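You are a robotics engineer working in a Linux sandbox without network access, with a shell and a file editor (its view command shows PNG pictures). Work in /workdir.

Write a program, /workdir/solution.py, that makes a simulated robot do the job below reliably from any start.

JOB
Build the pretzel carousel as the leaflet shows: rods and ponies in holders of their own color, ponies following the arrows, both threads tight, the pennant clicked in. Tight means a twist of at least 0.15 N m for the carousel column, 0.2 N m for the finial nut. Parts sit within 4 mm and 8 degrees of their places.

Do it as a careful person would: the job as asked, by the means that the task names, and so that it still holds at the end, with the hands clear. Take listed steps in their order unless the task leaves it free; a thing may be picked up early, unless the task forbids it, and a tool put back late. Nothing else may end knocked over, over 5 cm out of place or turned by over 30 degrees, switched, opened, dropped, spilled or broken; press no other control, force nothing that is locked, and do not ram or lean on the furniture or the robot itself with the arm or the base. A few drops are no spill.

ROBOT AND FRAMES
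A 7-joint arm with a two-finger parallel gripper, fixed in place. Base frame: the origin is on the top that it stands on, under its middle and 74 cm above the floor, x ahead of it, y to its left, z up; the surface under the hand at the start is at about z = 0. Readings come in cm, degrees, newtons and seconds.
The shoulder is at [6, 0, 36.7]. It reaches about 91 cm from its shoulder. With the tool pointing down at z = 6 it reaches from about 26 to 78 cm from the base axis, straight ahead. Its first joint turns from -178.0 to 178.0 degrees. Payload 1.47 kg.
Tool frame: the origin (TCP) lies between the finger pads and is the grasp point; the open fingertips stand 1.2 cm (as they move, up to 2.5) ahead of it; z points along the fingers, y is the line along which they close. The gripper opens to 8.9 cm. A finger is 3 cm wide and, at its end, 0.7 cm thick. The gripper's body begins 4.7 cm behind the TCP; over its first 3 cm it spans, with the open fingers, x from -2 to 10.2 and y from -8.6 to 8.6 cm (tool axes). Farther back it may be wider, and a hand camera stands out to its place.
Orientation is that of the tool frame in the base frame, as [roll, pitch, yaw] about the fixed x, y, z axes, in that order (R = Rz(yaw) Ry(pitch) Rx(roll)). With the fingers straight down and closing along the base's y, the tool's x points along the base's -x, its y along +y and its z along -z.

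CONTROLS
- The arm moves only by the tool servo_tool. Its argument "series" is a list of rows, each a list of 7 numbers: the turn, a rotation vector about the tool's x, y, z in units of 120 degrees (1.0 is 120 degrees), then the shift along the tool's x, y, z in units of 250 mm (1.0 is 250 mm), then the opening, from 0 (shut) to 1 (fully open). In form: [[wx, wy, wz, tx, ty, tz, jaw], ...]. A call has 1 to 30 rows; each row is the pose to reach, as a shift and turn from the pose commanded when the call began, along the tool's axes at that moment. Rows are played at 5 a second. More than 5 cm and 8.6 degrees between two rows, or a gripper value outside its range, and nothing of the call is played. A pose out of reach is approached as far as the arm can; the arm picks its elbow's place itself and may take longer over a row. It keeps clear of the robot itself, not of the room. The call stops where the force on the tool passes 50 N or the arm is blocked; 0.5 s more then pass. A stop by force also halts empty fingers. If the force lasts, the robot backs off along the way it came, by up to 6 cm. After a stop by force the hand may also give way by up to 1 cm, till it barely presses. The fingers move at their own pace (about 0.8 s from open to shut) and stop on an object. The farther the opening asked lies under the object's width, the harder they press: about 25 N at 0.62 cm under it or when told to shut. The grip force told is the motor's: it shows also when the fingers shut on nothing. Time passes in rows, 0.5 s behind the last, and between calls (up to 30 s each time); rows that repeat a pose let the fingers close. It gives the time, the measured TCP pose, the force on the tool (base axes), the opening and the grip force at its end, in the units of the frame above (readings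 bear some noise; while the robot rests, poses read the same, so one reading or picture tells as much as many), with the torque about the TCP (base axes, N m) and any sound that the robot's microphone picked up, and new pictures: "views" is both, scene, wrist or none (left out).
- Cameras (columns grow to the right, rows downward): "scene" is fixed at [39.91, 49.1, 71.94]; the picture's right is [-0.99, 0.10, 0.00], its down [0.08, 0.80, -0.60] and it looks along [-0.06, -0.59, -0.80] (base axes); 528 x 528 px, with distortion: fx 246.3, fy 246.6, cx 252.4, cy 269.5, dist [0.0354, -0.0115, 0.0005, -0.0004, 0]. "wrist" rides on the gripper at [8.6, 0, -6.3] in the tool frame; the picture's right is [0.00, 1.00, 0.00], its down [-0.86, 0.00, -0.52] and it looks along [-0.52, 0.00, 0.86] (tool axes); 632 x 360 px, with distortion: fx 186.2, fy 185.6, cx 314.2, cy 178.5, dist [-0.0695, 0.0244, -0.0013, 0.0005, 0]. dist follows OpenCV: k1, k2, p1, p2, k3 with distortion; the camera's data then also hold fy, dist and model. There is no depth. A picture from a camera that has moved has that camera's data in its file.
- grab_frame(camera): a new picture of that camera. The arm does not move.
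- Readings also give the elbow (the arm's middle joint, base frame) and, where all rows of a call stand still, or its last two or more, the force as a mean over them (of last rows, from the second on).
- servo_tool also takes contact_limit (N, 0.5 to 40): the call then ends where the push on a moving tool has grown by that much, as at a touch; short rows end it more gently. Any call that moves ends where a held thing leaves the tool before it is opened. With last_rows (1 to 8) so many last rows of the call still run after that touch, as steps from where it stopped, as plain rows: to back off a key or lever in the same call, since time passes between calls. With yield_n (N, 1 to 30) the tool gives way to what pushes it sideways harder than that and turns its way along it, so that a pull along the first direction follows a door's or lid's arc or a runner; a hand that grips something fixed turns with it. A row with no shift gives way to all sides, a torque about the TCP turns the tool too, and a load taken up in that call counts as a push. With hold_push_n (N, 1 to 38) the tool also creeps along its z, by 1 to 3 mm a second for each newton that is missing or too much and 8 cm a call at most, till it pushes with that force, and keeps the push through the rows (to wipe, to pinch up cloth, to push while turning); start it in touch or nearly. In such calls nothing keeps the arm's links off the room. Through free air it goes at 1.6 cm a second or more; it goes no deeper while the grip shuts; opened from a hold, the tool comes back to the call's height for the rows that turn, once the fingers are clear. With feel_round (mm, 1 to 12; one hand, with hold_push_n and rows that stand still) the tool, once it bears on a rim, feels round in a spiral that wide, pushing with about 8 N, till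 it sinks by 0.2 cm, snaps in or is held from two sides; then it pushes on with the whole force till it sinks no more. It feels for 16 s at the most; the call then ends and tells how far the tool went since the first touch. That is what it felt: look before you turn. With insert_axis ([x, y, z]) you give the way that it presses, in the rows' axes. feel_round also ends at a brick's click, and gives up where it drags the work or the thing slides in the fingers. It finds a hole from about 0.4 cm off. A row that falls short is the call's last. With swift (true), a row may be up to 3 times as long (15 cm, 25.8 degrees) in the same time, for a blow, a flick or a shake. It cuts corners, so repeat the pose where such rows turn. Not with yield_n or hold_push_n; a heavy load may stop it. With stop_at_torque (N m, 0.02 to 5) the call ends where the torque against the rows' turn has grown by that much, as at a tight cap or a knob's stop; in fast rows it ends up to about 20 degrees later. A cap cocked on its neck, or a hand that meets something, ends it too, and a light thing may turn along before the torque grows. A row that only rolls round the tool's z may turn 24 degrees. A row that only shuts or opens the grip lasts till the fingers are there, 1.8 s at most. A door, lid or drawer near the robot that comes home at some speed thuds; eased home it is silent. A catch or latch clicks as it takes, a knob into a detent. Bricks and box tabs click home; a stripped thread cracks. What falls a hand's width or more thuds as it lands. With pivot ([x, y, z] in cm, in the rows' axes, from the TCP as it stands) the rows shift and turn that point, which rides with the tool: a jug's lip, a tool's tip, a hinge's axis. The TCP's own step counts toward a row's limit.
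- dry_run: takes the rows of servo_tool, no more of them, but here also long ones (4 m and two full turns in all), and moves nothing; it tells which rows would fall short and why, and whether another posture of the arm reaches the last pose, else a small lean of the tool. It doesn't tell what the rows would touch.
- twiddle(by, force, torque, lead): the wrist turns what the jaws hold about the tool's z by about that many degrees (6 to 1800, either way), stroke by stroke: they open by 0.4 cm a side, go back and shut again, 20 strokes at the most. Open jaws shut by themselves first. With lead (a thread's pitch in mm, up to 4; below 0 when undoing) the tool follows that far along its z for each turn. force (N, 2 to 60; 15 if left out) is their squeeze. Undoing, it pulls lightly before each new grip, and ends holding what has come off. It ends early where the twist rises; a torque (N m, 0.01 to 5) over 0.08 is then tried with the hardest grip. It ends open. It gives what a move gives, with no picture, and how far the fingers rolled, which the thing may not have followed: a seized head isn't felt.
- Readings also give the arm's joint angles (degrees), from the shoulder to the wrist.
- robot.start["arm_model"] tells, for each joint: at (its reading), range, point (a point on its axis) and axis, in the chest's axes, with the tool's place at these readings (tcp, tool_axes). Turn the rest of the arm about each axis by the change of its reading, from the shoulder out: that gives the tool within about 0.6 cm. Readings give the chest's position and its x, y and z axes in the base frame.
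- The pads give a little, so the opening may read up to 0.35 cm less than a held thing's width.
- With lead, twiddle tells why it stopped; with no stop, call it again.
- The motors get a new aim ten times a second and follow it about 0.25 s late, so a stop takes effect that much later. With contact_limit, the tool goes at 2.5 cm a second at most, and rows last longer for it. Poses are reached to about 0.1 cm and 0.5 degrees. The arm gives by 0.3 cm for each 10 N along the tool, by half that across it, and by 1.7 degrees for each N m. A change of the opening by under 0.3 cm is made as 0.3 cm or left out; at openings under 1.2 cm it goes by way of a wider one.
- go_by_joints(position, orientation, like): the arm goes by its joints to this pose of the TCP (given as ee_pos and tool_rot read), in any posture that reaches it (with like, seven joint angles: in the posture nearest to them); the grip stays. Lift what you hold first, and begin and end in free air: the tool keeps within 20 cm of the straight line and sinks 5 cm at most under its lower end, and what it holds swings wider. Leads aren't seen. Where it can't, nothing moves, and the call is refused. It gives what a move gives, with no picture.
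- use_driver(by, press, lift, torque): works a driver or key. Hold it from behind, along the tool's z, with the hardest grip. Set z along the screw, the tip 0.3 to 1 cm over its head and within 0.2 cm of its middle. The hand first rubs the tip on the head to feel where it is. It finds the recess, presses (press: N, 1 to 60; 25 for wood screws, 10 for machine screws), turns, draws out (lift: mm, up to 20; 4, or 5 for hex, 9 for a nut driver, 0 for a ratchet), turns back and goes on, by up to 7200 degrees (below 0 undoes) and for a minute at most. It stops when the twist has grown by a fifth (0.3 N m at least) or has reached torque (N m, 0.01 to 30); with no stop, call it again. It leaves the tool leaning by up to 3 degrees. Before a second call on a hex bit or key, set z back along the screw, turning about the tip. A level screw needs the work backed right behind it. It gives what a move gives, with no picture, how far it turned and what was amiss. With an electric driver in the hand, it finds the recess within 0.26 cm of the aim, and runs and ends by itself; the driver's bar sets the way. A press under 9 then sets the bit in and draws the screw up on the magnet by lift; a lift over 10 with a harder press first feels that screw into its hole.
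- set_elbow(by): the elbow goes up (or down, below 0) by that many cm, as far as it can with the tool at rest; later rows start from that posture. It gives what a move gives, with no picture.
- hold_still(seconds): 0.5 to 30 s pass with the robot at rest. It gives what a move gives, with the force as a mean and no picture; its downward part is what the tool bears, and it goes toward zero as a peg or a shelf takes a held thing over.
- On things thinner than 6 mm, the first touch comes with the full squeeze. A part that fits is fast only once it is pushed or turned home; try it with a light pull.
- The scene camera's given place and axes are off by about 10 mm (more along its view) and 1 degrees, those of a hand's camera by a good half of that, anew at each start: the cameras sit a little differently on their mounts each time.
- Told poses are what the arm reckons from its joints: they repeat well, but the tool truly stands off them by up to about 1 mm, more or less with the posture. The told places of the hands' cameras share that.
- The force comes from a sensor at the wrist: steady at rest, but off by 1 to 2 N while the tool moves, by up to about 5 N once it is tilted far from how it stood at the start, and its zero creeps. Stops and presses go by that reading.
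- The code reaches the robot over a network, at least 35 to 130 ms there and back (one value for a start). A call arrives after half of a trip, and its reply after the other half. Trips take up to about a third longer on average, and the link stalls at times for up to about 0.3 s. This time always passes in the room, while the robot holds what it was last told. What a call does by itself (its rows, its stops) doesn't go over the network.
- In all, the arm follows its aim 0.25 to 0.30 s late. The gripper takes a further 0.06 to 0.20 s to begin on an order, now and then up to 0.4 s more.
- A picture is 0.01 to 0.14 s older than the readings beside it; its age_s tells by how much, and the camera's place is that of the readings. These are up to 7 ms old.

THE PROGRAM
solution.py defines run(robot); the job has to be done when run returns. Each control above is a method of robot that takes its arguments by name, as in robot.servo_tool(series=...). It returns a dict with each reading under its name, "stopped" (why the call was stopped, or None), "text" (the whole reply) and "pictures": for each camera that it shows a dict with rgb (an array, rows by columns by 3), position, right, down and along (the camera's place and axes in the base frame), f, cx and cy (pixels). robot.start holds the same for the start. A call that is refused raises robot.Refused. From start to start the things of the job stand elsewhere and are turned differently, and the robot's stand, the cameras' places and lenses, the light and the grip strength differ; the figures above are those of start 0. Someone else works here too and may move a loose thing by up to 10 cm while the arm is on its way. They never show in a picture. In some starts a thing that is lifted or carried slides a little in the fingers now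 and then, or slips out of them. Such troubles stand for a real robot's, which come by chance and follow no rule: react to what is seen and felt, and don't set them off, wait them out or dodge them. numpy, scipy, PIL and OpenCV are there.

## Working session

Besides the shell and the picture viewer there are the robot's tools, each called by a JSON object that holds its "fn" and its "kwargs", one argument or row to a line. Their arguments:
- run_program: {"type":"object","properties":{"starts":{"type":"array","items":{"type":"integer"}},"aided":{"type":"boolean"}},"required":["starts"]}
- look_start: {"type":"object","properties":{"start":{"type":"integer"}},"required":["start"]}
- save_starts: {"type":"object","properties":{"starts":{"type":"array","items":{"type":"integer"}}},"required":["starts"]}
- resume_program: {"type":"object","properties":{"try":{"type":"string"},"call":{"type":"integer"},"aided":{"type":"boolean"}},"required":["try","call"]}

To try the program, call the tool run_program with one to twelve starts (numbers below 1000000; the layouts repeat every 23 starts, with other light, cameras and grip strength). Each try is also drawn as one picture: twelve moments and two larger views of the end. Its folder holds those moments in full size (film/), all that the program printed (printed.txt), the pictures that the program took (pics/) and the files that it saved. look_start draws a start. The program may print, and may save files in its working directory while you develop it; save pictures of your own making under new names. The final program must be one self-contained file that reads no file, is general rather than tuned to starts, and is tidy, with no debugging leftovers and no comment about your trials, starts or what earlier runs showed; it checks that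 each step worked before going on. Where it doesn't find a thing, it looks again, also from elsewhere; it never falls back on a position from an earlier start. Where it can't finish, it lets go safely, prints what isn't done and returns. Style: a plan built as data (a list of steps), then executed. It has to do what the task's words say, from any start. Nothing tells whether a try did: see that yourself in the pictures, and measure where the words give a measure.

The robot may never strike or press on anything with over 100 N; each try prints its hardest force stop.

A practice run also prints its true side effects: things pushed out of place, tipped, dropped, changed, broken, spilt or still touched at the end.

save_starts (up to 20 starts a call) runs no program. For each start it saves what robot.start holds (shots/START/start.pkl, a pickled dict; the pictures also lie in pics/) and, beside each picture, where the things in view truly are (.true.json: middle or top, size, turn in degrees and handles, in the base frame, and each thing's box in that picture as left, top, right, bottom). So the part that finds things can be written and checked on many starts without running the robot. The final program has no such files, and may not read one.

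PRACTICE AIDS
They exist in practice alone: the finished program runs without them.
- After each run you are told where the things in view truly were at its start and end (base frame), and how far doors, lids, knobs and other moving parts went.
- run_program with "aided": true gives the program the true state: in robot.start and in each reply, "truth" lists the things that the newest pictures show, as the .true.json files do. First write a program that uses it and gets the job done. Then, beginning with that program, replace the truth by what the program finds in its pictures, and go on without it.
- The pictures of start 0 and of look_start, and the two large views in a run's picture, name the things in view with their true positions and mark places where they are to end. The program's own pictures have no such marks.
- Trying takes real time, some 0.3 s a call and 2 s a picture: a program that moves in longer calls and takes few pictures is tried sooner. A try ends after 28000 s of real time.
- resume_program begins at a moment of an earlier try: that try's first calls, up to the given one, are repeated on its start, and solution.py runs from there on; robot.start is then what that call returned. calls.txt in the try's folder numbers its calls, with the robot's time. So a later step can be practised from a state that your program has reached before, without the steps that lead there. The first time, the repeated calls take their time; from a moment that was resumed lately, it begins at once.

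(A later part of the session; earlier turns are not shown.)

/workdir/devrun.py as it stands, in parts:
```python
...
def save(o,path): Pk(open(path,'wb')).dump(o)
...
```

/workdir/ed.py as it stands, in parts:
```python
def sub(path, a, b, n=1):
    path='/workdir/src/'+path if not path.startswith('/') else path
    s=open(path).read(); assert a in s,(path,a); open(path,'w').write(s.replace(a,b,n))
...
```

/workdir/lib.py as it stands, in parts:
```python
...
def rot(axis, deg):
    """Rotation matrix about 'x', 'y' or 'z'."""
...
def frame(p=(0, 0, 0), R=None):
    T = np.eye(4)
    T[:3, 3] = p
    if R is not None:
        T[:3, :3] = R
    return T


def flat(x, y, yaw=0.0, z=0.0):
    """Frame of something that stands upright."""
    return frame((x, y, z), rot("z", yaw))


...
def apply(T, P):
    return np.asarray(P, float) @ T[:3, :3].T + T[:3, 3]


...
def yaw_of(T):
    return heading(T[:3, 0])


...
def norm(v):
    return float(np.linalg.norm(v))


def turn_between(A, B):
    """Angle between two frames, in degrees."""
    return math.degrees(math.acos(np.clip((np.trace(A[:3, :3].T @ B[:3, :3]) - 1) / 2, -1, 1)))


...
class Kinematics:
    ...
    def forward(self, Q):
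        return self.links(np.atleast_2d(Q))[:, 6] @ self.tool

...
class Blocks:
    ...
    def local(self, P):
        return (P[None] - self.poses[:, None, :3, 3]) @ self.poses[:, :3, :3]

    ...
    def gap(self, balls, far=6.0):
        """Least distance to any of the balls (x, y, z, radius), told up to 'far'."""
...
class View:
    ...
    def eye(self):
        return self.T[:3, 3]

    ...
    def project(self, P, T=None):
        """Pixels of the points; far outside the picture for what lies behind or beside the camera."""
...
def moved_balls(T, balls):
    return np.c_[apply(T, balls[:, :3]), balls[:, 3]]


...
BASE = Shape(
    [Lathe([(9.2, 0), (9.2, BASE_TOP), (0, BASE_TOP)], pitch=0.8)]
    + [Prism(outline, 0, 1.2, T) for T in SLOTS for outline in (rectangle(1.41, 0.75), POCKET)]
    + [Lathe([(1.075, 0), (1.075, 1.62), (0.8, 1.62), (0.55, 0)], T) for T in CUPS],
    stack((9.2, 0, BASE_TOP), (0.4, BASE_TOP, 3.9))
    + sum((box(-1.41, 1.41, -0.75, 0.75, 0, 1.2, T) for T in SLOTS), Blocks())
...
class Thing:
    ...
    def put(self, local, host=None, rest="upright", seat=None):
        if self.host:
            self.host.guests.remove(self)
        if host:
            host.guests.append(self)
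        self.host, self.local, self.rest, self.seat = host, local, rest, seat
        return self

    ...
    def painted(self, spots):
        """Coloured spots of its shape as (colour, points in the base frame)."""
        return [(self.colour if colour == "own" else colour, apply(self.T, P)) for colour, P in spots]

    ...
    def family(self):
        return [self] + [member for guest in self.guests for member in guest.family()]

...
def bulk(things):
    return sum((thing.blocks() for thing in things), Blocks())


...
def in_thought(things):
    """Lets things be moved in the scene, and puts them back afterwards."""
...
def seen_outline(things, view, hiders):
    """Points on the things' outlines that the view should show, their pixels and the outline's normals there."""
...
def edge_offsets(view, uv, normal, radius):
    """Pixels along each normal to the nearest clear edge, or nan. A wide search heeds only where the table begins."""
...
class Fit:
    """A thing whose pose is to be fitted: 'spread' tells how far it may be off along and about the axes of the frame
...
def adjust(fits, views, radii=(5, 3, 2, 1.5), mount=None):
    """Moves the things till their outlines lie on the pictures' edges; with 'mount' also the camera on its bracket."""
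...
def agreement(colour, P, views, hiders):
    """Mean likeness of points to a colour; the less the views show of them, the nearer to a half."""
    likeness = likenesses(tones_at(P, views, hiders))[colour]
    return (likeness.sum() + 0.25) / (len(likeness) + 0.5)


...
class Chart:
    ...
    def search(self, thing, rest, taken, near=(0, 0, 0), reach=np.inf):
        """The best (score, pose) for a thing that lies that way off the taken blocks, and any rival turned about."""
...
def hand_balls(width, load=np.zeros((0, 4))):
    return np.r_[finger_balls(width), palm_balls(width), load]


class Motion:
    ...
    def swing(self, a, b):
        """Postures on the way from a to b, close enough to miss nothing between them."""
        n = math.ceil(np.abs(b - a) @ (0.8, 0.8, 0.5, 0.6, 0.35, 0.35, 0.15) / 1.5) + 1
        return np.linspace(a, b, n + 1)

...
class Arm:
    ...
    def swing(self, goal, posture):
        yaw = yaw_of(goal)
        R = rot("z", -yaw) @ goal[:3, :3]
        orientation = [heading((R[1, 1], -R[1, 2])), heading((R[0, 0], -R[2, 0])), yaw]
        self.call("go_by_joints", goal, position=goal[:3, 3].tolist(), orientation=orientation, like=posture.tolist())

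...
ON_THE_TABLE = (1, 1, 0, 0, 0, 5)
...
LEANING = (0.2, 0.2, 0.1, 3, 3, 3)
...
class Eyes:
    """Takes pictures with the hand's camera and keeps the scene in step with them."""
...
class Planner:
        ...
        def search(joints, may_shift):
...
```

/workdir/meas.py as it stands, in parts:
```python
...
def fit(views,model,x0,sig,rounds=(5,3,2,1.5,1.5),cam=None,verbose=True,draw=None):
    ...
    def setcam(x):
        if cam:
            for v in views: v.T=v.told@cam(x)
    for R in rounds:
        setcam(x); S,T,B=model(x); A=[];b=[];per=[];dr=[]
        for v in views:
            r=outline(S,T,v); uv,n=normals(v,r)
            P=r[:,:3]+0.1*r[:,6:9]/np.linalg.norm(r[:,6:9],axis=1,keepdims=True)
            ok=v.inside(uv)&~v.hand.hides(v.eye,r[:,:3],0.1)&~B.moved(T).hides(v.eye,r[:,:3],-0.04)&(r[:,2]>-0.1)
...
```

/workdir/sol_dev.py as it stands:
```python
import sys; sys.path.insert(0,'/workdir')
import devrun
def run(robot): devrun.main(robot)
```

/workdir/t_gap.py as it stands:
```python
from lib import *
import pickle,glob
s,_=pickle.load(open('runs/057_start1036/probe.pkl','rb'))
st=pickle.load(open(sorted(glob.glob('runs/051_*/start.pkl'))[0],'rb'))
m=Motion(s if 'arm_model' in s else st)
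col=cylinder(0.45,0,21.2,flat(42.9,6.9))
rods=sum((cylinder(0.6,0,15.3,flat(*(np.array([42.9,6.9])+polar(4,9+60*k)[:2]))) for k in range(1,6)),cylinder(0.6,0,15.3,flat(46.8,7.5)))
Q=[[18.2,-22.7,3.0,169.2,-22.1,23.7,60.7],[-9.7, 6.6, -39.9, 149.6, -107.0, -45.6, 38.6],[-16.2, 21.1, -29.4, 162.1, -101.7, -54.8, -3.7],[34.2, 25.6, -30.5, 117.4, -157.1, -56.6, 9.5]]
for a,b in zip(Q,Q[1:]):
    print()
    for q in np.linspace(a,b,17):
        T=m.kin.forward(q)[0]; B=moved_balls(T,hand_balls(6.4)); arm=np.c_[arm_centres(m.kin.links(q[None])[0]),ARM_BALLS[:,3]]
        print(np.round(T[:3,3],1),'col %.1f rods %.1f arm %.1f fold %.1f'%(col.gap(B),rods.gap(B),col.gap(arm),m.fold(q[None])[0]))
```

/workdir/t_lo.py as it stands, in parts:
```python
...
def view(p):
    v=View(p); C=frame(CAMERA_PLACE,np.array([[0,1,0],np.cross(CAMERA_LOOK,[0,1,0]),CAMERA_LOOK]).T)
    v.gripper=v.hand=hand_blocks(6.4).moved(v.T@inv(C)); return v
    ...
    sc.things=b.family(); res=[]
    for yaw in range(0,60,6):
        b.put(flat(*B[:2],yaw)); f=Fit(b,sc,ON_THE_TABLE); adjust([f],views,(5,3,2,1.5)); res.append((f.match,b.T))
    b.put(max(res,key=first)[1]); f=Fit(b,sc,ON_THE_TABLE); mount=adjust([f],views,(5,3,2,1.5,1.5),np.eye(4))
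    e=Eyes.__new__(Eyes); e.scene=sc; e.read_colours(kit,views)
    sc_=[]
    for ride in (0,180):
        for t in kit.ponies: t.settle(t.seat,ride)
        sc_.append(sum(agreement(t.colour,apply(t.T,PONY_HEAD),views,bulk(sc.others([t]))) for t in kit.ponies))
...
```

```bash
cd /workdir && python3 - <<'E'
from ed import sub
sub('t_lo.py',"""        b.put(flat(*B[:2],yaw)); f=Fit(b,sc,ON_THE_TABLE); adjust([f],views,(5,3,2,1.5)); res.append((f.match,b.T))
    b.put(max(res,key=first)[1]); f=Fit(b,sc,ON_THE_TABLE); mount=adjust([f],views,(5,3,2,1.5,1.5),np.eye(4))
""","""        for v in views: v.T=v.told
        b.put(flat(*B[:2],yaw)); f=Fit(b,sc,ON_THE_TABLE); m=adjust([f],views,(9,7,5,3,2,1.5,1.5),np.eye(4)); res.append((f.match,b.T,m))
    _,T,mount=max(res,key=first)
    for v in views: v.T=v.told@mount
    b.put(T); f=Fit(b,sc,ON_THE_TABLE); mount=adjust([f],views,(3,2,1.5,1.5),mount)
""")
E
cat ed.py | head -20; ls -d runs/052_* runs/051_* | xargs -P2 -n 6 python3 t_lo.py 2>&1 | sort | cut -c6- | paste - -
cat > t_lo2.py <<'E'
import sys,glob,devrun,t_lo
from lib import *
import lib
def load(f):
    kit,sc,ps,mount=devrun.load(f); views=[t_lo.view(p) for p in ps]
    for v in views: v.T=v.told@mount
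    e=Eyes.__new__(Eyes); e.scene=sc; return kit,sc,views,e
if __name__=='__main__':
  for f in sorted(glob.glob('lo/*.pkl')):
    kit,sc,views,e=load(f); out=[]
    for t in kit.rods+sorted(kit.ponies,key=lambda t:t.colour):
        with in_thought([t]):
            fit=Fit(t,sc,LEANING); adjust([fit],views,(6,4,2.5,1.5)); out.append('%s%2.0f/%d'%(t.colour[0],100*fit.match,10*agreement(*t.painted(t.shape.spots)[0],views,fit.hiders)))
    print(f[3:-4],' '.join(out),'L%.1f'%np.mean([v.teal[2] for v in views]))
E
python3 t_lo2.py
```

```text
def sub(path, a, b, n=1):
    path='/workdir/src/'+path if not path.startswith('/') else path
    s=open(path).read(); assert a in s,(path,a); open(path,'w').write(s.replace(a,b,n))
def between(path, a, b, new):
    path='/workdir/src/'+path
    s=open(path).read(); i=s.index(a); j=s.index(b,i) if b else len(s); open(path,'w').write(s[:i]+new+s[j:])
051_start2300 4 base 0.39 [1.7 0.8]	051_start2302 4 base 0.37 [4.5 1.9]
051_start2306 4 base 0.84 [5.8 3.5]	051_start2312 4 base 0.78 [5.6 3.7]
051_start2313 4 base 0.86 [5.7 3.4]	051_start2314 4 base 0.83 [5.6 3.2]
051_start2317 4 base 0.83 [5.7 3.9]	051_start2318 none
051_start2319 4 base 0.78 [5.7 3.2]	051_start2322 4 base 0.81 [5.7 3.7]
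052_start1035 4 base 0.79 [5.7 3.4]	052_start1036 4 base 0.42 [4.7 1.8]
052_start1037 4 base 0.36 [2.3 1.8]	052_start1038 4 base 0.84 [5.4 3.7]
052_start1039 4 base 0.33 [3.3 1.7]	052_start1040 4 base 0.82 [5.8 3.7]
052_start1041 4 base 0.81 [5.8 3.5]	052_start1042 4 base 0.71 [5.7 3.6]
052_start1043 4 base 0.83 [5.7 4. ]	052_start1044 4 base 0.80 [5.6 4. ]
052_start1045 4 base 0.61 [5.7 3.4]	052_start1046 4 base 0.83 [5.4 3.7]
051_start2300 w57/6 p61/8 w58/8 p55/9 w58/6 p48/9 b43/2 b41/2 p42/2 p33/3 y38/4 y35/2 L5.0
051_start2302 p40/8 w47/5 p49/7 w35/6 p46/6 w41/7 b41/8 b43/8 p43/7 p47/7 y41/6 y42/6 L4.8
051_start2306 w82/7 p84/7 w91/8 p83/9 w94/7 p85/9 b75/9 b69/9 p66/8 p74/9 y65/8 y71/8 L4.7
051_start2312 w79/6 p84/9 w91/6 p78/8 w87/7 p82/8 b76/9 b71/8 p77/8 p81/9 y69/8 y74/7 L4.7
051_start2313 w83/6 p80/8 w90/6 p90/8 w94/6 p84/9 b63/8 b62/8 p76/9 p78/9 y66/7 y64/7 L4.9
051_start2314 w88/7 p81/9 w91/8 p81/9 w93/8 p84/9 b74/8 b69/9 p62/9 p63/8 y65/7 y66/7 L5.2
051_start2317 p76/8 w87/5 p87/9 w92/8 p80/8 w83/8 b74/8 b72/9 p68/9 p72/9 y74/8 y70/9 L4.8
051_start2319 p71/8 w82/7 p76/8 w84/7 p64/9 w88/8 b67/8 b62/8 p73/9 p64/8 y75/8 y74/8 L4.9
051_start2322 p76/8 w85/7 p73/9 w86/7 p79/8 w89/7 b66/8 b65/8 p65/9 p66/9 y81/8 y82/8 L4.9
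052_start1035 p86/8 w87/6 p86/8 w82/8 p81/9 w89/6 b76/8 b81/8 p76/9 p74/8 y81/8 y76/8 L4.6
052_start1036 w42/8 p41/9 w41/8 p37/8 w48/7 p45/9 b57/9 b41/8 p35/9 p44/9 y48/9 y49/9 L4.9
052_start1037 p30/2 w43/5 p42/4 w50/4 p45/7 w30/4 b26/3 b31/6 p32/2 p33/5 y40/6 y42/7 L4.8
052_start1038 w83/8 p79/8 w85/6 p80/9 w90/6 p86/8 b77/9 b73/9 p85/9 p82/9 y65/7 y69/6 L5.1
052_start1039 w39/5 p37/3 w53/4 p38/4 w47/4 p39/4 b38/6 b44/5 p45/5 p59/4 y51/6 y55/4 L4.9
052_start1040 p83/9 w85/8 p82/9 w92/7 p67/8 w92/7 b62/8 b66/8 p75/9 p57/9 y73/8 y78/8 L4.8
052_start1041 w84/8 p84/8 w82/8 p79/9 w93/8 p73/8 b73/9 b71/9 p69/8 p71/8 y64/8 y63/8 L5.0
052_start1042 p72/8 w81/7 p66/8 w86/7 p69/8 w78/7 b62/9 b67/9 p66/8 p71/7 y57/8 y63/6 L4.4
052_start1043 p85/8 w90/7 p81/9 w89/7 p88/9 w87/7 b67/8 b70/9 p76/9 p74/9 y69/7 y71/7 L4.9
052_start1044 w86/6 p82/9 w87/7 p80/8 w94/7 p85/8 b75/9 b76/8 p78/9 p74/9 y80/8 y86/8 L4.9
052_start1045 w86/6 p77/8 w82/6 p75/9 w84/6 p82/8 b76/9 b67/9 p77/7 p73/8 y73/7 y70/8 L4.9
052_start1046 p82/7 w87/8 p85/9 w89/6 p84/8 w85/7 b68/8 b71/8 p66/9 p73/9 y77/5 y85/8 L5.2Traceback (most recent call last):
  File "<stdin>", line 2, in <module>
  File "/workdir/ed.py", line 3, in sub
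    s=open(path).read(); assert a in s,(path,a); open(path,'w').write(s.replace(a,b,n))
      ~~~~^^^^^^
FileNotFoundError: [Errno 2] No such file or directory: '/workdir/src/t_lo.py'
```

```bash
cd /workdir && python3 - <<'E'
from ed import sub
sub('/workdir/t_lo.py',"""    for yaw in range(0,60,6):
        b.put(flat(*B[:2],yaw)); f=Fit(b,sc,ON_THE_TABLE); adjust([f],views,(5,3,2,1.5)); res.append((f.match,b.T))
    b.put(max(res,key=first)[1]); f=Fit(b,sc,ON_THE_TABLE); mount=adjust([f],views,(5,3,2,1.5,1.5),np.eye(4))
""","""    for yaw in range(0,60,6):
        for v in views: v.T=v.told
        b.put(flat(*B[:2],yaw)); f=Fit(b,sc,ON_THE_TABLE); m=adjust([f],views,(9,7,5,3,2,1.5,1.5),np.eye(4)); res.append((f.match,b.T,m))
    _,T,mount=max(res,key=first)
    for v in views: v.T=v.told@mount
    b.put(T); f=Fit(b,sc,ON_THE_TABLE); mount=adjust([f],views,(3,2,1.5,1.5),mount)
""")
E
echo runs/051_start2300 runs/051_start2302 runs/052_start103[679] runs/052_start1045 | xargs -P2 -n 3 python3 t_lo.py 2>&1 | sort | cut -c6- | paste - -; python3 t_lo2.py | grep "2300\|2302\|103[679]\|1045"
```

```text
051_start2300 4 base 0.84 [5.7 3.9]	051_start2302 4 base 0.85 [5.7 3.2]
052_start1036 4 base 0.80 [5.8 3.7]	052_start1037 4 base 0.84 [5.8 3.7]
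052_start1039 4 base 0.79 [5.8 3.6]	052_start1045 4 base 0.83 [5.7 3.5]
051_start2300 w93/8 p82/9 w85/8 p83/9 w88/7 p86/9 b91/9 b81/9 p72/9 p66/9 y67/7 y71/8 L5.0
051_start2302 w87/7 p81/8 w85/6 p81/9 w87/7 p81/9 b72/8 b67/8 p77/9 p83/9 y74/8 y73/7 L4.8
052_start1036 w80/8 p82/9 w82/6 p76/9 w88/8 p76/8 b67/8 b71/8 p54/9 p58/8 y75/8 y75/8 L4.9
052_start1037 p86/9 w85/7 p79/8 w87/6 p79/9 w85/8 b77/8 b71/8 p71/8 p66/9 y77/8 y79/7 L4.8
052_start1039 p89/9 w96/7 p82/9 w95/8 p85/9 w89/7 b70/8 b66/9 p53/9 p70/9 y82/8 y70/8 L4.9
052_start1045 w88/6 p77/8 w89/6 p73/9 w88/6 p86/8 b74/9 b69/9 p81/7 p77/8 y72/7 y71/8 L4.9
```

```bash
cd /workdir && cat > t_lo3.py <<'E'
import sys,t_lo2
from lib import *
from PIL import Image
rows=[]
for f in sys.argv[1:]:
  kit,sc,views,e=t_lo2.load('lo/%s_start%s.pkl'%tuple(f.split(':')))
  for t in kit.ponies:
    if t.colour!='purple': continue
    fit=Fit(t,sc,LEANING); adjust([fit],views,(6,4,2.5,1.5)); ims=[]
    for v in views:
        u,w=v.project(apply(t.T,[(0,0,3.5)]))[0]; k=6; M=np.array([[k,0,170-k*u],[0,k,130-k*w]])
        im=cv2.warpAffine(v.rgb,M,(340,260),flags=cv2.INTER_CUBIC); P,uv,n=seen_outline([t],v,fit.hiders); o=edge_offsets(v,uv,n,1.5)
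        for p,x in zip(uv,o): cv2.circle(im,tuple((M@np.r_[p,1]).astype(int)),1,(0,255,0) if abs(x)<.8 else (255,0,0) if np.isnan(x) else (255,255,0),-1)
        ims.append(im)
    rows.append(np.concatenate(ims,1))
Image.fromarray(np.concatenate(rows)).save('v/a.png')
E
python3 t_lo3.py 052:1036 052:1039
```

```text
(no output)
```

View /workdir/v/a.png

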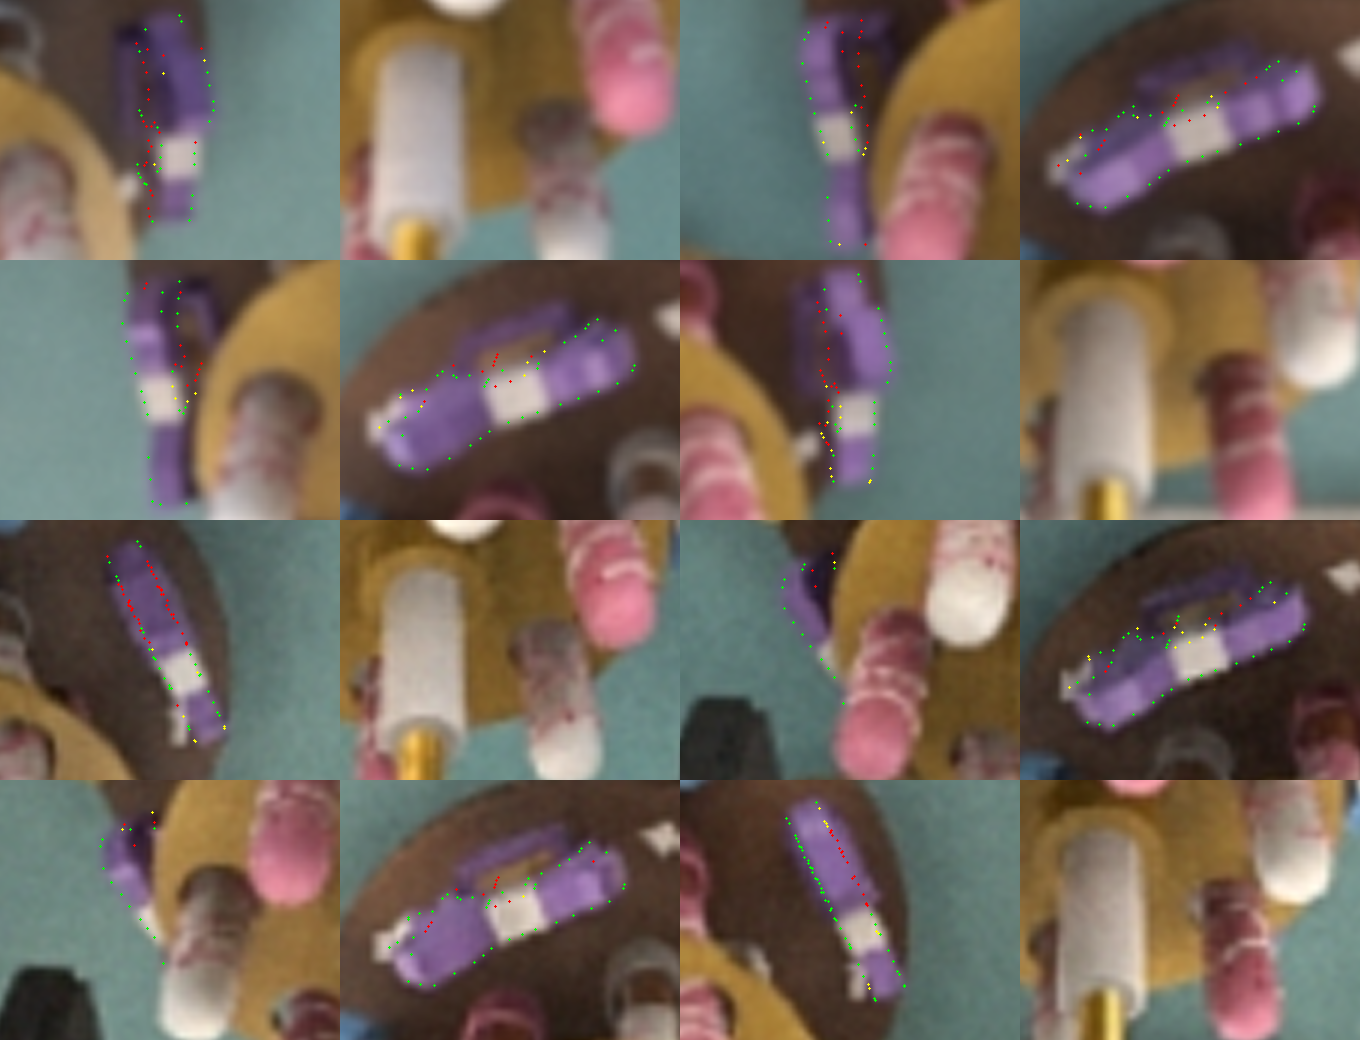

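```bash
cd /workdir && sed -i 's/0,21.2,/0,19.7,/' t_gap.py && python3 t_gap.py | head -12; cat dev.py | head -60; cat sq.sh; cp sol_dev.py solution.py
```

```text
[35.2  9.6 18.6] col 6.0 rods 3.1 arm 6.0 fold 4.9
[37.6  9.  19.2] col 4.4 rods 2.4 arm 6.0 fold 5.3
[39.7  8.2 19.9] col 2.7 rods 2.3 arm 6.0 fold 5.6
[41.6  7.3 20.5] col 2.5 rods 2.8 arm 6.0 fold 5.8
[43.3  6.3 21.1] col 2.3 rods 3.3 arm 6.0 fold 6.1
[44.7  5.3 21.7] col 2.0 rods 4.1 arm 6.0 fold 6.3
[45.9  4.1 22.1] col 2.3 rods 4.7 arm 6.0 fold 6.6
[46.8  2.9 22.5] col 3.0 rods 5.1 arm 6.0 fold 6.8
[47.3  1.6 22.8] col 3.8 rods 5.6 arm 6.0 fold 7.1
[47.6  0.4 23. ] col 4.5 rods 5.6 arm 6.0 fold 7.3
[47.5 -0.9 23.2] col 5.1 rods 5.7 arm 6.0 fold 7.6
# development wrapper: logs every call and keeps every picture
import sys; sys.path.insert(0,'/workdir')
import pickle, time, numpy as np
SKIP=('time','ee_pos','tool_rot','contact_force','torque','gripper_width','gripper_force','joint angles','elbow','chest position','chest axes',"joints allow a turn about the tool's z of",'stops so far','mean force','hardest press of base, trunk or arm so far')
def P(*a):
    with open('log.txt','a') as f: print(*a,file=f)
class Spy:
    def __init__(s,r): s.r=r; s.start=r.start; s.Refused=r.Refused; s.last=r.start; s.n=0; s.calls=0; s.truth=None
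    def __getattr__(s,name):
        def f(**k):
            s.calls+=1
            try: l=getattr(s.r,name)(**k)
            except s.Refused as e: s.calls-=1; P(s.calls,name,'REFUSED',e,{a:np.round(b,1).tolist() for a,b in k.items() if a in('position','orientation','like')}); raise
            if name=='grab_frame':
                d=dict(l['pictures'][k['camera']]); d.update(ee_pos=s.last['ee_pos'],tool_rot=s.last['tool_rot'],w=s.last['gripper_width'],q=s.last['joint angles'],truth=l.get('truth'))
                s.truth=l.get('truth'); pickle.dump(d,open('p%03d.pkl'%s.n,'wb')); P(s.calls,'pic p%03d'%s.n); s.n+=1
                return l
            o={a:(np.round(b,2).tolist() if not isinstance(b,str) else b) for a,b in k.items() if a not in('series','views','position','orientation','like')}
            q=np.array(l['joint angles']); ex=''
            if 'like' in k: ex='dq %.0f'%np.abs(q-k['like']).max()
            elif 'series' in k: ex='n%d d%.2f dq3 %.0f'%(len(k['series']),25*np.linalg.norm(k['series'][-1][3:6]),q[2]-s.last['joint angles'][2])
            P(s.calls,name[:5],o or '',ex,'t',l['time'],l['ee_pos'],l['tool_rot'],'F',l['contact_force'],'T',l['torque'],'w',l['gripper_width'],'q',[round(x) for x in q])
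            t=[x for x in l['text'].split('\n') if x.split(':')[0] not in SKIP]
            if t: P('   ',[x.replace('the force on the tool changed by as much as was asked','TOUCH').split('; the commanded')[0] for x in t])
            s.last=l
            return l
        return f
sed -n "$2,$3p" runs/$(echo $1 | sed 's/:/_start/')/log.txt | grep -v "fit base\|pic p\|fit rod rack\|fit pony tray" | sed -E "s/ T \[[^]]*\]//; s/ q \[[^]]*\]//; s/ t [0-9.]+//; s/dq3 -?[0-9]+//; s/\{'contact_limit': ([0-9.]+)\}/c\1/; s/'mean force[^']*',?//; s/, /,/g; s/ +/ /g; s/servo //" | awk '/HELD/{c++; if(c>1) next} !/HELD/{c=0} {print}' | cut -c1-170
```

{"fn": "run_program", "kwargs": {
  "starts": [1036],
  "aided": true
}}

```text
start 1036: the program ran to its end; ended at 1428 s after 604 calls; force stops 0; side effects: none; picture: runs/058_start1036/film.png
truly, at the start (base frame, cm): carousel base middle [43.0, 6.9, 2.1], turned -141.0 degrees; rod guide middle [60.6, 15.7, 1.0], turned -141.0 degrees; pink pretzel rod middle [25.3, 1.3, 7.4], turned 40.0 degrees; white pretzel rod middle [32.6, -7.4, 7.4], turned 40.0 degrees; pink pretzel rod middle [27.7, -1.6, 7.4], turned 40.0 degrees; white pretzel rod middle [35.0, -10.4, 7.4], turned 40.0 degrees; pink pretzel rod middle [30.2, -4.5, 7.4], turned 40.0 degrees; white pretzel rod middle [37.4, -13.3, 7.4], turned 40.0 degrees; blue pony middle [26.7, -18.1, 4.0], turned -153.0 degrees; yellow pony middle [29.4, -23.5, 4.0], turned -153.0 degrees; purple pony middle [32.2, -28.8, 4.0], turned -153.0 degrees; blue pony middle [19.0, -22.0, 4.0], turned -153.0 degrees; yellow pony middle [21.8, -27.4, 4.0], turned -153.0 degrees; purple pony middle [24.5, -32.7, 4.0], turned -153.0 degrees; striped canopy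 middle [84.3, 20.9, 2.9], turned 115.0 degrees; carousel column middle [48.9, 32.4, 1.1], turned 15.0 degrees
truly, at the end (base frame, cm): carousel base middle [42.9, 6.9, 2.1], turned -141.0 degrees; pink pretzel rod middle [41.4, 3.2, 8.8], turned -36.0 degrees; white pretzel rod middle [45.4, 3.8, 8.8], turned -51.0 degrees; white pretzel rod middle [38.9, 6.3, 8.8], turned 83.0 degrees; blue pony middle [37.1, 2.3, 5.6], turned -51.0 degrees; purple pony middle [36.0, 9.6, 5.6], turned -112.0 degrees; yellow pony middle [44.0, -0.4, 5.6], turned 8.0 degrees; purple pony middle [49.8, 4.2, 5.6], turned 68.0 degrees; striped canopy middle [42.9, 6.9, 15.9], turned 153.0 degrees; carousel column middle [42.9, 6.9, 11.2], turned -85.0 degrees; finial nut middle [42.9, 6.9, 20.2], turned 158.0 degrees; pennant middle [42.7, 8.6, 22.7], turned 98.0 degrees
prepared
done: make room round the base
done: screw on the column
done: seat the rod guide
done: seat the white rod
done: seat the white rod
done: seat the white rod
done: seat the pink rod
done: seat the pink rod
done: seat the pink rod
done: seat the purple pony
done: seat the purple pony
done: seat the yellow pony
done: seat the yellow pony
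done: seat the blue pony
done: seat the blue pony
done: look over the base
done: seat the purple pony
done: seat the canopy
done: screw on the finial nut
done: click in the pennant
```

```bash
cd /workdir && cp lib.py solution.py; L=runs/058_start1036/log.txt; a=$(grep -n "done: seat the blue pony" $L | tail -1 | cut -d: -f1); b=$(grep -n "done: seat the canopy" $L | cut -d: -f1); sed -n "$a,$((a+75))p" $L | sed -E "s/ T \[[^]]*\]//; s/, /,/g" | cut -c1-170; grep -c REFUSED $L; grep REFUSED $L | cut -c1-330 | head -5; cat runs/05[0178]*/log.txt | grep -o "dq [0-9]*" | awk '{b=$2<2?0:$2<5?2:$2<10?5:$2<20?10:$2<35?20:35; c[b]++} END{for(k in c) print k,c[k]}' | sort -n
```

```text
## done: seat the blue pony [1028s]
432 go_by  dq 3 t 986.3 [40.05,1.88,23.74] [-179.9,0.0,-120.2] F [-1.6,-0.3,0.9] w 6.49 q [0,-18,3,151,1,47,123]
433 pic p102
434 go_by  dq 4 t 989.5 [47.41,3.19,23.69] [179.8,0.0,-39.9] F [-1.5,-0.1,1.0] w 6.49 q [8,-3,-3,136,0,47,45]
435 pic p103
436 go_by  dq 1 t 993.5 [45.9,11.92,23.71] [180.0,0.0,60.0] F [-1.0,-0.4,0.8] w 6.49 q [16,-3,1,136,0,47,-43]
437 pic p104
438 go_by  dq 2 t 996.3 [38.52,10.59,23.67] [179.9,-0.1,140.0] F [-1.3,-0.4,0.7] w 6.49 q [19,-17,-2,151,0,46,-122]
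439 pic p105
   fit base  n1225 m0.75 [-0.05  0.1  -0.01] [ 0.  -0.   0.4] | err [0.01 0.04] z0 -0.0/0.0 tilt 0 dyaw 0.0
   fit pink rod  n121 m0.64 [-0.09 -0.05  0.02] [-0.5  0.4  0. ] | err [-0.07 -0.02] z0 2.6/2.6 tilt 0
   fit pink rod  n109 m0.73 [ 0.03 -0.    0.07] [-0.1 -0.3 -0. ] | err [0.07 0.  ] z0 2.7/2.6 tilt 0
   fit pink rod  n109 m0.85 [-0.04  0.09  0.08] [0.2 0.4 0. ] | err [-0.    0.02] z0 2.7/2.6 tilt 0
   fit white rod  n110 m0.72 [ 0.06 -0.17  0.1 ] [-0.2  0.1  0. ] | err [ 0.02 -0.07] z0 2.7/2.6 tilt 0
   fit white rod  n112 m0.79 [-0.11 -0.01  0.07] [-0.1  0.3 -0. ] | err [-0.04  0.03] z0 2.7/2.6 tilt 0
   fit white rod  n123 m0.75 [-0.06  0.01  0.08] [ 0.1  0.4 -0. ] | err [0.03 0.02] z0 2.7/2.6 tilt 0
   fit blue pony  n142 m0.62 [ 0.04  0.05 -0.03] [-0.7 -0.5 -0.3] | err [0.04 0.04] z0 2.6/2.6 tilt 0 dyaw -0.3
   fit yellow pony  n128 m0.76 [0.11 0.   0.03] [ 0.6  0.6 -1.1] | err [-0.02  0.06] z0 2.6/2.6 tilt 0 dyaw -0.1
   fit purple pony  n149 m0.52 [ 0.05 -0.01  0.02] [-0.8  0.6 -1.9] | err [0.05 0.03] z0 2.6/2.6 tilt 0 dyaw -0.9
440 go_by  dq 2 t 1003.2 [34.88,3.61,23.49] [180.0,0.1,-100.1] F [-1.2,-0.3,0.7] w 6.49 q [6,-28,2,160,1,49,106]
441 pic p106
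442 go_by  dq 0 t 1006.8 [36.83,9.76,24.3] [179.9,-15.0,19.9] F [-1.6,-0.3,0.8] w 6.49 q [17,-33,0,166,1,32,-4]
443 pic p107
444 go_by  dq 1 t 1010.3 [31.41,13.16,23.48] [-180.0,0.0,140.0] F [-1.1,-0.2,0.8] w 6.49 q [28,-30,-1,160,-1,49,-112]
445 pic p108
   locate purple pony 3 conv 0.50 tilt 1 | at [36.0,9.6,5.6] err [-0.04  0.06  0.06] tilt 0
446 go_by  dq 2 t 1021.3 [35.06,9.71,17.71] [180.0,-14.8,-20.0] F [-1.4,-0.4,1.0] w 6.49 q [19,-21,1,170,-25,22,63]
447 pic p109
448 go_by  dq 0 t 1024.2 [35.27,11.98,23.17] [167.9,-0.1,40.0] F [-0.9,-0.6,0.6] w 6.49 q [28,-24,0,158,-17,44,0]
449 go_by  dq 3 t 1026.1 [34.96,14.51,16.55] [-179.9,15.1,100.2] F [-1.0,-0.6,1.1] w 6.49 q [36,-5,-3,153,-22,41,-49]
450 pic p110
451 go_by  dq 1 t 1029.5 [33.66,9.44,17.51] [179.9,-0.1,180.0] F [-0.8,-0.5,0.7] w 6.49 q [45,-20,-29,163,-17,36,-149]
452 pic p111
   locate purple pony 6 conv 0.52 tilt 1 | at [36.0,9.6,5.6] err [0.01 0.05 0.01] tilt 0
453 go_by  dq 1 t 1042.1 [32.95,9.28,28.18] [179.9,-31.0,120.2] F [-1.2,-0.2,0.3] w 6.49 q [-2,-22,0,148,28,73,-134]
454 pic p112
455 go_by  dq 11 t 1044.3 [44.35,24.92,28.19] [-179.8,-31.0,119.9] F [-0.8,0.0,0.3] w 6.49 q [9,5,11,122,33,64,-118]
456 pic p113
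457 go_by  dq 2 t 1046.5 [58.55,40.03,28.21] [179.8,-30.8,100.0] F [-1.2,-0.2,0.5] w 6.49 q [28,32,2,86,34,56,-89]
458 pic p114
459 go_by  dq 1 t 1049.2 [70.72,14.49,28.2] [179.8,-31.0,80.4] F [-1.4,-0.1,0.0] w 6.49 q [3,35,1,81,34,60,-93]
460 pic p115
461 go_by  dq 1 t 1051.8 [44.95,-22.31,28.22] [-180.0,-30.9,80.1] F [-1.3,-0.3,0.3] w 6.49 q [-42,11,-1,112,27,76,-134]
462 pic p116
463 go_by  dq 2 t 1054.6 [20.98,-36.39,28.21] [180.0,-30.8,-39.9] F [-1.6,-0.9,0.9] w 6.49 q [-69,-26,-2,159,38,24,-62]
464 pic p117
465 go_by  dq 5 t 1058.4 [19.9,-21.84,29.77] [-154.4,-5.1,1.8] F [-1.4,-0.4,0.1] w 6.49 q [-88,-22,18,142,18,84,-82]
466 go_by  dq 1 t 1060.0 [3.46,-21.09,26.27] [-180.0,0.0,20.1] F [-1.3,-0.9,0.9] w 6.49 q [-98,-54,1,169,1,66,-118]
467 pic p118
   locate purple pony 7 conv 0.47 tilt 11 | at [36.0,9.6,5.6] err [ 0.56  0.33 -0.5 ] tilt 0
468 go_by  dq 4 t 1075.0 [21.12,-28.36,29.24] [-137.7,16.7,120.7] F [-0.9,0.2,1.2] w 6.49 q [-71,-30,35,156,-34,56,-134]
469 go_by  dq 3 t 1076.5 [28.42,-34.46,36.23] [-160.0,45.6,118.6] F [-1.1,0.2,1.6] w 6.49 q [-63,-35,13,157,-53,26,-117]
470 go_by  dq 3 t 1078.3 [44.59,-14.67,26.78] [-156.2,37.9,177.8] F [-2.0,-0.4,0.8] w 6.49 q [-48,-20,20,156,-98,1,-98]
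471 go_by  dq 1 t 1080.1 [31.88,5.96,16.63] [-179.8,15.2,-140.0] F [-2.1,-0.9,0.3] w 6.49 q [-36,-6,30,154,-145,-24,-77]
472 pic p119
473 go_by  dq 1 t 1083.3 [51.25,-0.98,31.26] [133.8,10.0,75.9] F [-2.1,-0.7,0.7] w 6.49 q [-15,-19,12,151,-78,12,-9]
474 go_by  dq 1 t 1085.5 [42.78,-1.82,34.19] [-170.9,-14.9,-53.4] F [-1.4,-0.7,1.1] w 6.49 q [4,-33,-3,149,-11,48,60]
475 go_by  dq 2 t 1086.9 [35.94,9.93,18.06] [179.9,-15.1,-19.9] F [-1.3,-0.8,1.0] w 6.49 q [19,-20,2,168,-25,22,63]
476 pic p120
477 go_by  dq 3 t 1090.1 [40.63,-7.47,22.06] [-179.1,-39.5,29.7] F [-1.7,0.1,0.1] w 6.49 q [-12,7,-36,150,-106,-45,37]
478 go_by  dq 1 t 1091.8 [32.98,3.7,16.04] [179.9,-45.2,59.9] F [-1.8,-0.3,-0.4] w 6.49 q [-14,23,-30,162,-98,-56,-5]
479 pic p121
480 go_by  dq 2 t 1094.7 [32.96,3.73,29.03] [-180.0,-45.5,59.7] F [-1.8,0.1,-0.3] w 6.49 q [-8,-9,-32,153,-129,-56,43]
481 go_by  dq 2 t 1097.3 [49.11,4.74,27.46] [138.9,3.6,103.8] F [-1.9,-0.3,0.3] w 6.49 q [6,-13,-15,158,-66,-11,-46]
482 go_by  dq 2 t 1100.0 [33.88,10.62,17.79] [180.0,-0.2,160.1] F [-0.8,-0.6,0.8] w 6.49 q [22,-17,-2,162,-1,35,-139]
483 pic p122
   locate purple pony 4 conv 0.57 tilt 2 | at [36.0,9.6,5.6] err [0.03 0.06 0.01] tilt 0
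   fit blue pony  n148 m0.67 [0.   0.03 0.02] [ 1.2  0.1 -1. ] | err [0.   0.08] z0 2.6/2.6 tilt 0 dyaw -0.0
   fit yellow pony  n122 m0.74 [-0.03  0.02  0.03] [-0.1  0.4 -1.4] | err [0.07 0.02] z0 2.6/2.6 tilt 0 dyaw -0.4
   fit purple pony  n147 m0.61 [-0.    0.03 -0.02] [ 0.4 -0.7 -1.2] | err [0.02 0.09] z0 2.6/2.6 tilt 0 dyaw -0.2
## done: look over the base [1159s]
484 pic p123
   fit purple pony  n66 m0.91 [-0.01  0.01  0.01] [-0.4 -0.2  0.3] | err [0.01 0.1 ] z0 2.6/2.6 tilt 0 dyaw 0.4
## done: seat the purple pony [1163s]
485 servo  n1 d0.00 dq3 0 t 1110.1 [33.9,10.61,17.79] [-180.0,-0.1,160.0] F [-0.6,-0.5,0.8] w 3.75 q [22,-17,-2,162,-1,35,-139]
486 go_by  dq 1 t 1113.6 [84.08,20.68,23.07] [-180.0,-29.9,40.3] F [-1.7,-0.3,0.8] w 3.75 q [14,62,-4,48,24,45,-41]
6
349 go_by_joints REFUSED it found no way there; nothing moved {'position': [44.2, -0.6, 19.8], 'orientation': [-180.0, 15.0, -81.4], 'like': [-2.4, -1.3, -4.9, 141.7, 20.2, 45.7, 59.1]}
349 go_by_joints REFUSED it found no way there; nothing moved {'position': [34.7, -27.0, 12.8], 'orientation': [164.4, 3.2, 12.0], 'like': [-2.1, 8.6, -39.7, 151.9, -31.0, 12.4, -23.6]}
372 go_by_joints REFUSED it found no way there; nothing moved {'position': [40.2, -28.1, 20.1], 'orientation': [-141.0, 5.1, -150.2], 'like': [25.2, 2.2, -69.3, 143.7, -124.9, 5.5, -127.9]}
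374 go_by_joints REFUSED it found no way there; nothing moved {'position': [36.6, 1.9, 19.8], 'orientation': [180.0, 12.0, -141.4], 'like': [54.0, 2.2, -61.9, 138.9, -160.4, -33.2, -62.1]}
418 go_by_joints REFUSED it found no way there; nothing moved {'position': [53.6, -7.7, 32.4], 'orientation': [-138.9, 15.8, -88.7], 'like': [-44.6, -15.4, 30.5, 143.1, 72.9, 29.9, 22.6]}
0 900
2 751
5 177
10 49
20 4
35 2
```

```bash
cd /workdir && grep -n "\.route(\|\.stops(\|mover\.go\|go_to_any\|\.fits(" src/* | cut -c1-170; cat > t_clear.py <<'E'
# clearance along the joint moves of a logged try
import sys,re,glob,time,devrun
from lib import *
out=[]
for d in sys.argv[1:]:
    q=None; eyes=None; w=8
    for line in open(d+'/log.txt'):
        m=re.match(r'\d+ pic p(\d+)',line)
        if m:
            try: eyes=devrun.load(d+'/s%s.pkl'%m[1])
            except Exception: eyes=None
        m=re.search(r' w ([\d.]+) q (\[.*\])',line)
        if not m: continue
        b=np.array(eval(m[2]),float); w=float(m[1])
        if ' go_by ' in line and q is not None and eyes and eyes.scene.explored:
            mo=eyes.motion; base=[t for t in eyes.scene.things if t.shape is BASE][0]
            bl=bulk(t for t in base.family()); Q=mo.swing(q,b); R=hand_balls(round(w,1))
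            g=np.array([bl.gap(moved_balls(T,R)) for T in mo.kin.forward(Q)]); t=np.linspace(0,1,len(Q)); mid=(t>.15)&(t<.85)
            if mid.any() and len(Q)>30: out.append((g[mid].min(),len(Q),g[0],g[-1],d[-13:],line.split()[0]))
        q=b
out.sort(); print(len(out),np.histogram([o[0] for o in out],[-9,1,1.5,2,2.5,3,4,5,99])[0])
for o in out[:12]: print('%.1f n%d ends %.1f %.1f'%o[:4],*o[4:])
E
python3 t_clear.py runs/051_start* runs/058_start1036
```

```text
src/k_mover.py:29:        route = next(filter(None, (self.motion.route(here, posture, riders, *terms) for terms in attempts)), None)
src/k_mover.py:35:            stops = self.stops(goal, posture, escapes)
src/k_mover.py:43:    def go_to_any(self, places, escapes=0):
src/k_mover.py:45:        free = (place for place in places if self.fits(place[1]))
src/k_mover.py:51:        self.go_to_any(list(zip(poses, self.motion.along(self.arm.joints, poses)))[::-1])
src/l_eyes.py:54:        return [self.look()] if self.mover.go_to_any(places) else []
src/n_hands.py:25:        if not self.mover.go(clear, stance.posture):
src/n_hands.py:156:        if not self.mover.go_to_any(self.planner.lay_downs(thing, self.mover.riders(), self.arm.joints), ESCAPES):
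1029 [  0   0  21  33   9  40  92 834]
1.6 n35 ends 3.5 6.0 051_start2322 489
1.8 n59 ends 6.0 4.0 051_start2302 323
1.8 n48 ends 4.2 6.0 051_start2317 763
1.8 n61 ends 4.4 5.8 058_start1036 432
1.8 n44 ends 3.9 6.0 051_start2322 345
1.8 n50 ends 6.0 3.3 051_start2312 587
1.9 n54 ends 5.1 4.2 058_start1036 482
1.9 n48 ends 4.2 6.0 051_start2312 533
1.9 n34 ends 2.5 6.0 051_start2314 119
1.9 n61 ends 3.6 5.6 051_start2306 438
1.9 n58 ends 3.7 3.6 051_start2322 544
1.9 n41 ends 6.0 2.6 051_start2317 914
```

```bash
cd /workdir && cat > t_lo4.py <<'E'
import sys,glob,json,t_lo,t_lo2,devrun
from lib import *
from PIL import Image
kit,sc,views,e=t_lo2.load('lo/052_start1036.pkl'); mount=devrun.load('lo/052_start1036.pkl')[3]
def V(n):
    p=json.load(open('runs/052_start1036/pics/%d_wrist.json'%n)); p['rgb']=np.array(Image.open('runs/052_start1036/pics/%d_wrist.png'%n).convert('RGB'))
    v=t_lo.view(p); v.T=v.told@mount; return v
def test(t,vs):
    with in_thought([t]):
        b=t.T; fit=Fit(t,sc,LEANING); adjust([fit],vs,(6,4,2.5,1.5))
        return 'n%3d m%.2f c%.1f b%.1f turn %2.0f d%.1f'%(fit.count,fit.match,agreement(*t.painted(t.shape.spots)[0],vs,fit.hiders),agreement(*t.painted(t.shape.body)[0],vs,fit.hiders),turn_between(b,t.T),norm((b-t.T)[:3,3]))
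near=lambda p:min(kit.ponies,key=lambda t:norm(t.T[:2,3]-p))
P,Y=near((36,9.6)),near((41.8,14.3))
print('before')
for n in (518,524,529,531,552): v=V(n); print(n,'purple',test(P,[v]),'| yellow',test(Y,[v]))
for dz,pitch in ((-0.5,0),(-1.1,0),(-0.3,10),(-0.5,20),(-0.5,-20)):
    with in_thought([P,Y]):
        for t in (P,Y): t.local=t.local@frame((0,0,dz),rot('y',pitch))
        print('off',dz,pitch,test(P,[V(531)]),'|',test(Y,[V(529)]),'| steep',test(P,views),'|',test(Y,views))
after=[560,565,569,574,576,578,596,600,602]; vs=[V(n) for n in after]
f=Fit(kit.base,sc,ON_THE_TABLE); adjust([f],vs,(7,5,3,2,1.5)); print('after',f.match,yaw_of(kit.base.T))
for n,v in zip(after,vs): print(n,'purple',test(P,[v]),'| yellow',test(Y,[v]))
print('all purple',test(P,vs),'| yellow',test(Y,vs))
E
python3 t_lo4.py
```

```text
before
518 purple n 57 m0.65 c0.9 b1.0 turn  1 d0.0 | yellow n 58 m0.72 c0.9 b0.8 turn  1 d0.0
524 purple n 60 m0.65 c0.9 b0.9 turn  1 d0.1 | yellow n 55 m0.71 c0.7 b0.7 turn  1 d0.1
529 purple n 57 m0.75 c0.7 b0.8 turn  1 d0.1 | yellow n 58 m0.84 c0.8 b0.9 turn  1 d0.1
531 purple n 58 m0.72 c0.9 b0.9 turn  1 d0.1 | yellow n 57 m0.63 c0.7 b0.6 turn  1 d0.0
552 purple n 53 m0.55 c0.7 b0.8 turn  4 d0.2 | yellow n 26 m0.65 c0.6 b0.7 turn  2 d0.0
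off -0.5 0 n 52 m0.69 c0.9 b0.9 turn  3 d0.1 | n 53 m0.66 c0.8 b0.9 turn  3 d0.4 | steep n147 m0.45 c0.8 b0.9 turn  3 d0.2 | n119 m0.66 c0.7 b0.7 turn  1 d0.1
off -1.1 0 n 49 m0.35 c0.9 b0.8 turn  2 d0.1 | n 46 m0.30 c0.9 b0.7 turn  2 d0.2 | steep n134 m0.39 c0.8 b0.8 turn  4 d0.3 | n105 m0.63 c0.7 b0.8 turn  2 d0.1
off -0.3 10 n 61 m0.30 c0.6 b0.7 turn  2 d0.2 | n 56 m0.29 c0.5 b0.5 turn  3 d0.2 | steep n151 m0.47 c0.9 b0.9 turn  5 d0.2 | n119 m0.75 c0.7 b0.8 turn  6 d0.2
off -0.5 20 n 57 m0.30 c0.5 b0.3 turn  3 d0.3 | n 59 m0.31 c0.5 b0.4 turn  4 d0.3 | steep n133 m0.32 c0.7 b0.6 turn  2 d0.2 | n127 m0.46 c0.6 b0.5 turn  2 d0.1
off -0.5 -20 n 55 m0.35 c0.3 b0.4 turn  2 d0.2 | n 56 m0.43 c0.3 b0.4 turn  3 d0.1 | steep n152 m0.30 c0.4 b0.3 turn  3 d0.2 | n123 m0.50 c0.3 b0.4 turn  1 d0.2
after 0.5968143354902937 34.91319285190706
560 purple n 59 m0.36 c0.7 b0.7 turn  3 d0.2 | yellow n 13 m0.69 c0.5 b0.6 turn  1 d0.1
565 purple n 56 m0.50 c0.5 b0.4 turn  2 d0.2 | yellow n  7 m0.00 c0.2 b0.1 turn  0 d0.0
569 purple n 62 m0.26 c0.5 b0.6 turn  4 d0.3 | yellow n 57 m0.44 c0.5 b0.5 turn  4 d0.0
574 purple n 67 m0.57 c0.7 b0.6 turn 10 d0.1 | yellow n 57 m0.28 c0.7 b0.5 turn  3 d0.2
576 purple n 54 m0.44 c0.7 b0.7 turn  2 d0.1 | yellow n 54 m0.31 c0.1 b0.2 turn  3 d0.1
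578 purple n 59 m0.39 c0.7 b0.6 turn  4 d0.2 | yellow n 18 m0.67 c0.5 b0.5 turn  2 d0.0
596 purple n 67 m0.28 c0.3 b0.2 turn  7 d0.2 | yellow n 50 m0.54 c0.7 b0.7 turn  4 d0.0
600 purple n 60 m0.33 c0.5 b0.5 turn  3 d0.0 | yellow n 63 m0.21 c0.1 b0.1 turn  1 d0.2
602 purple n 55 m0.33 c0.6 b0.6 turn  2 d0.1 | yellow n 62 m0.48 c0.6 b0.6 turn  4 d0.0
all purple n517 m0.25 c0.7 b0.7 turn  8 d0.2 | yellow n370 m0.28 c0.4 b0.4 turn  3 d0.1
```

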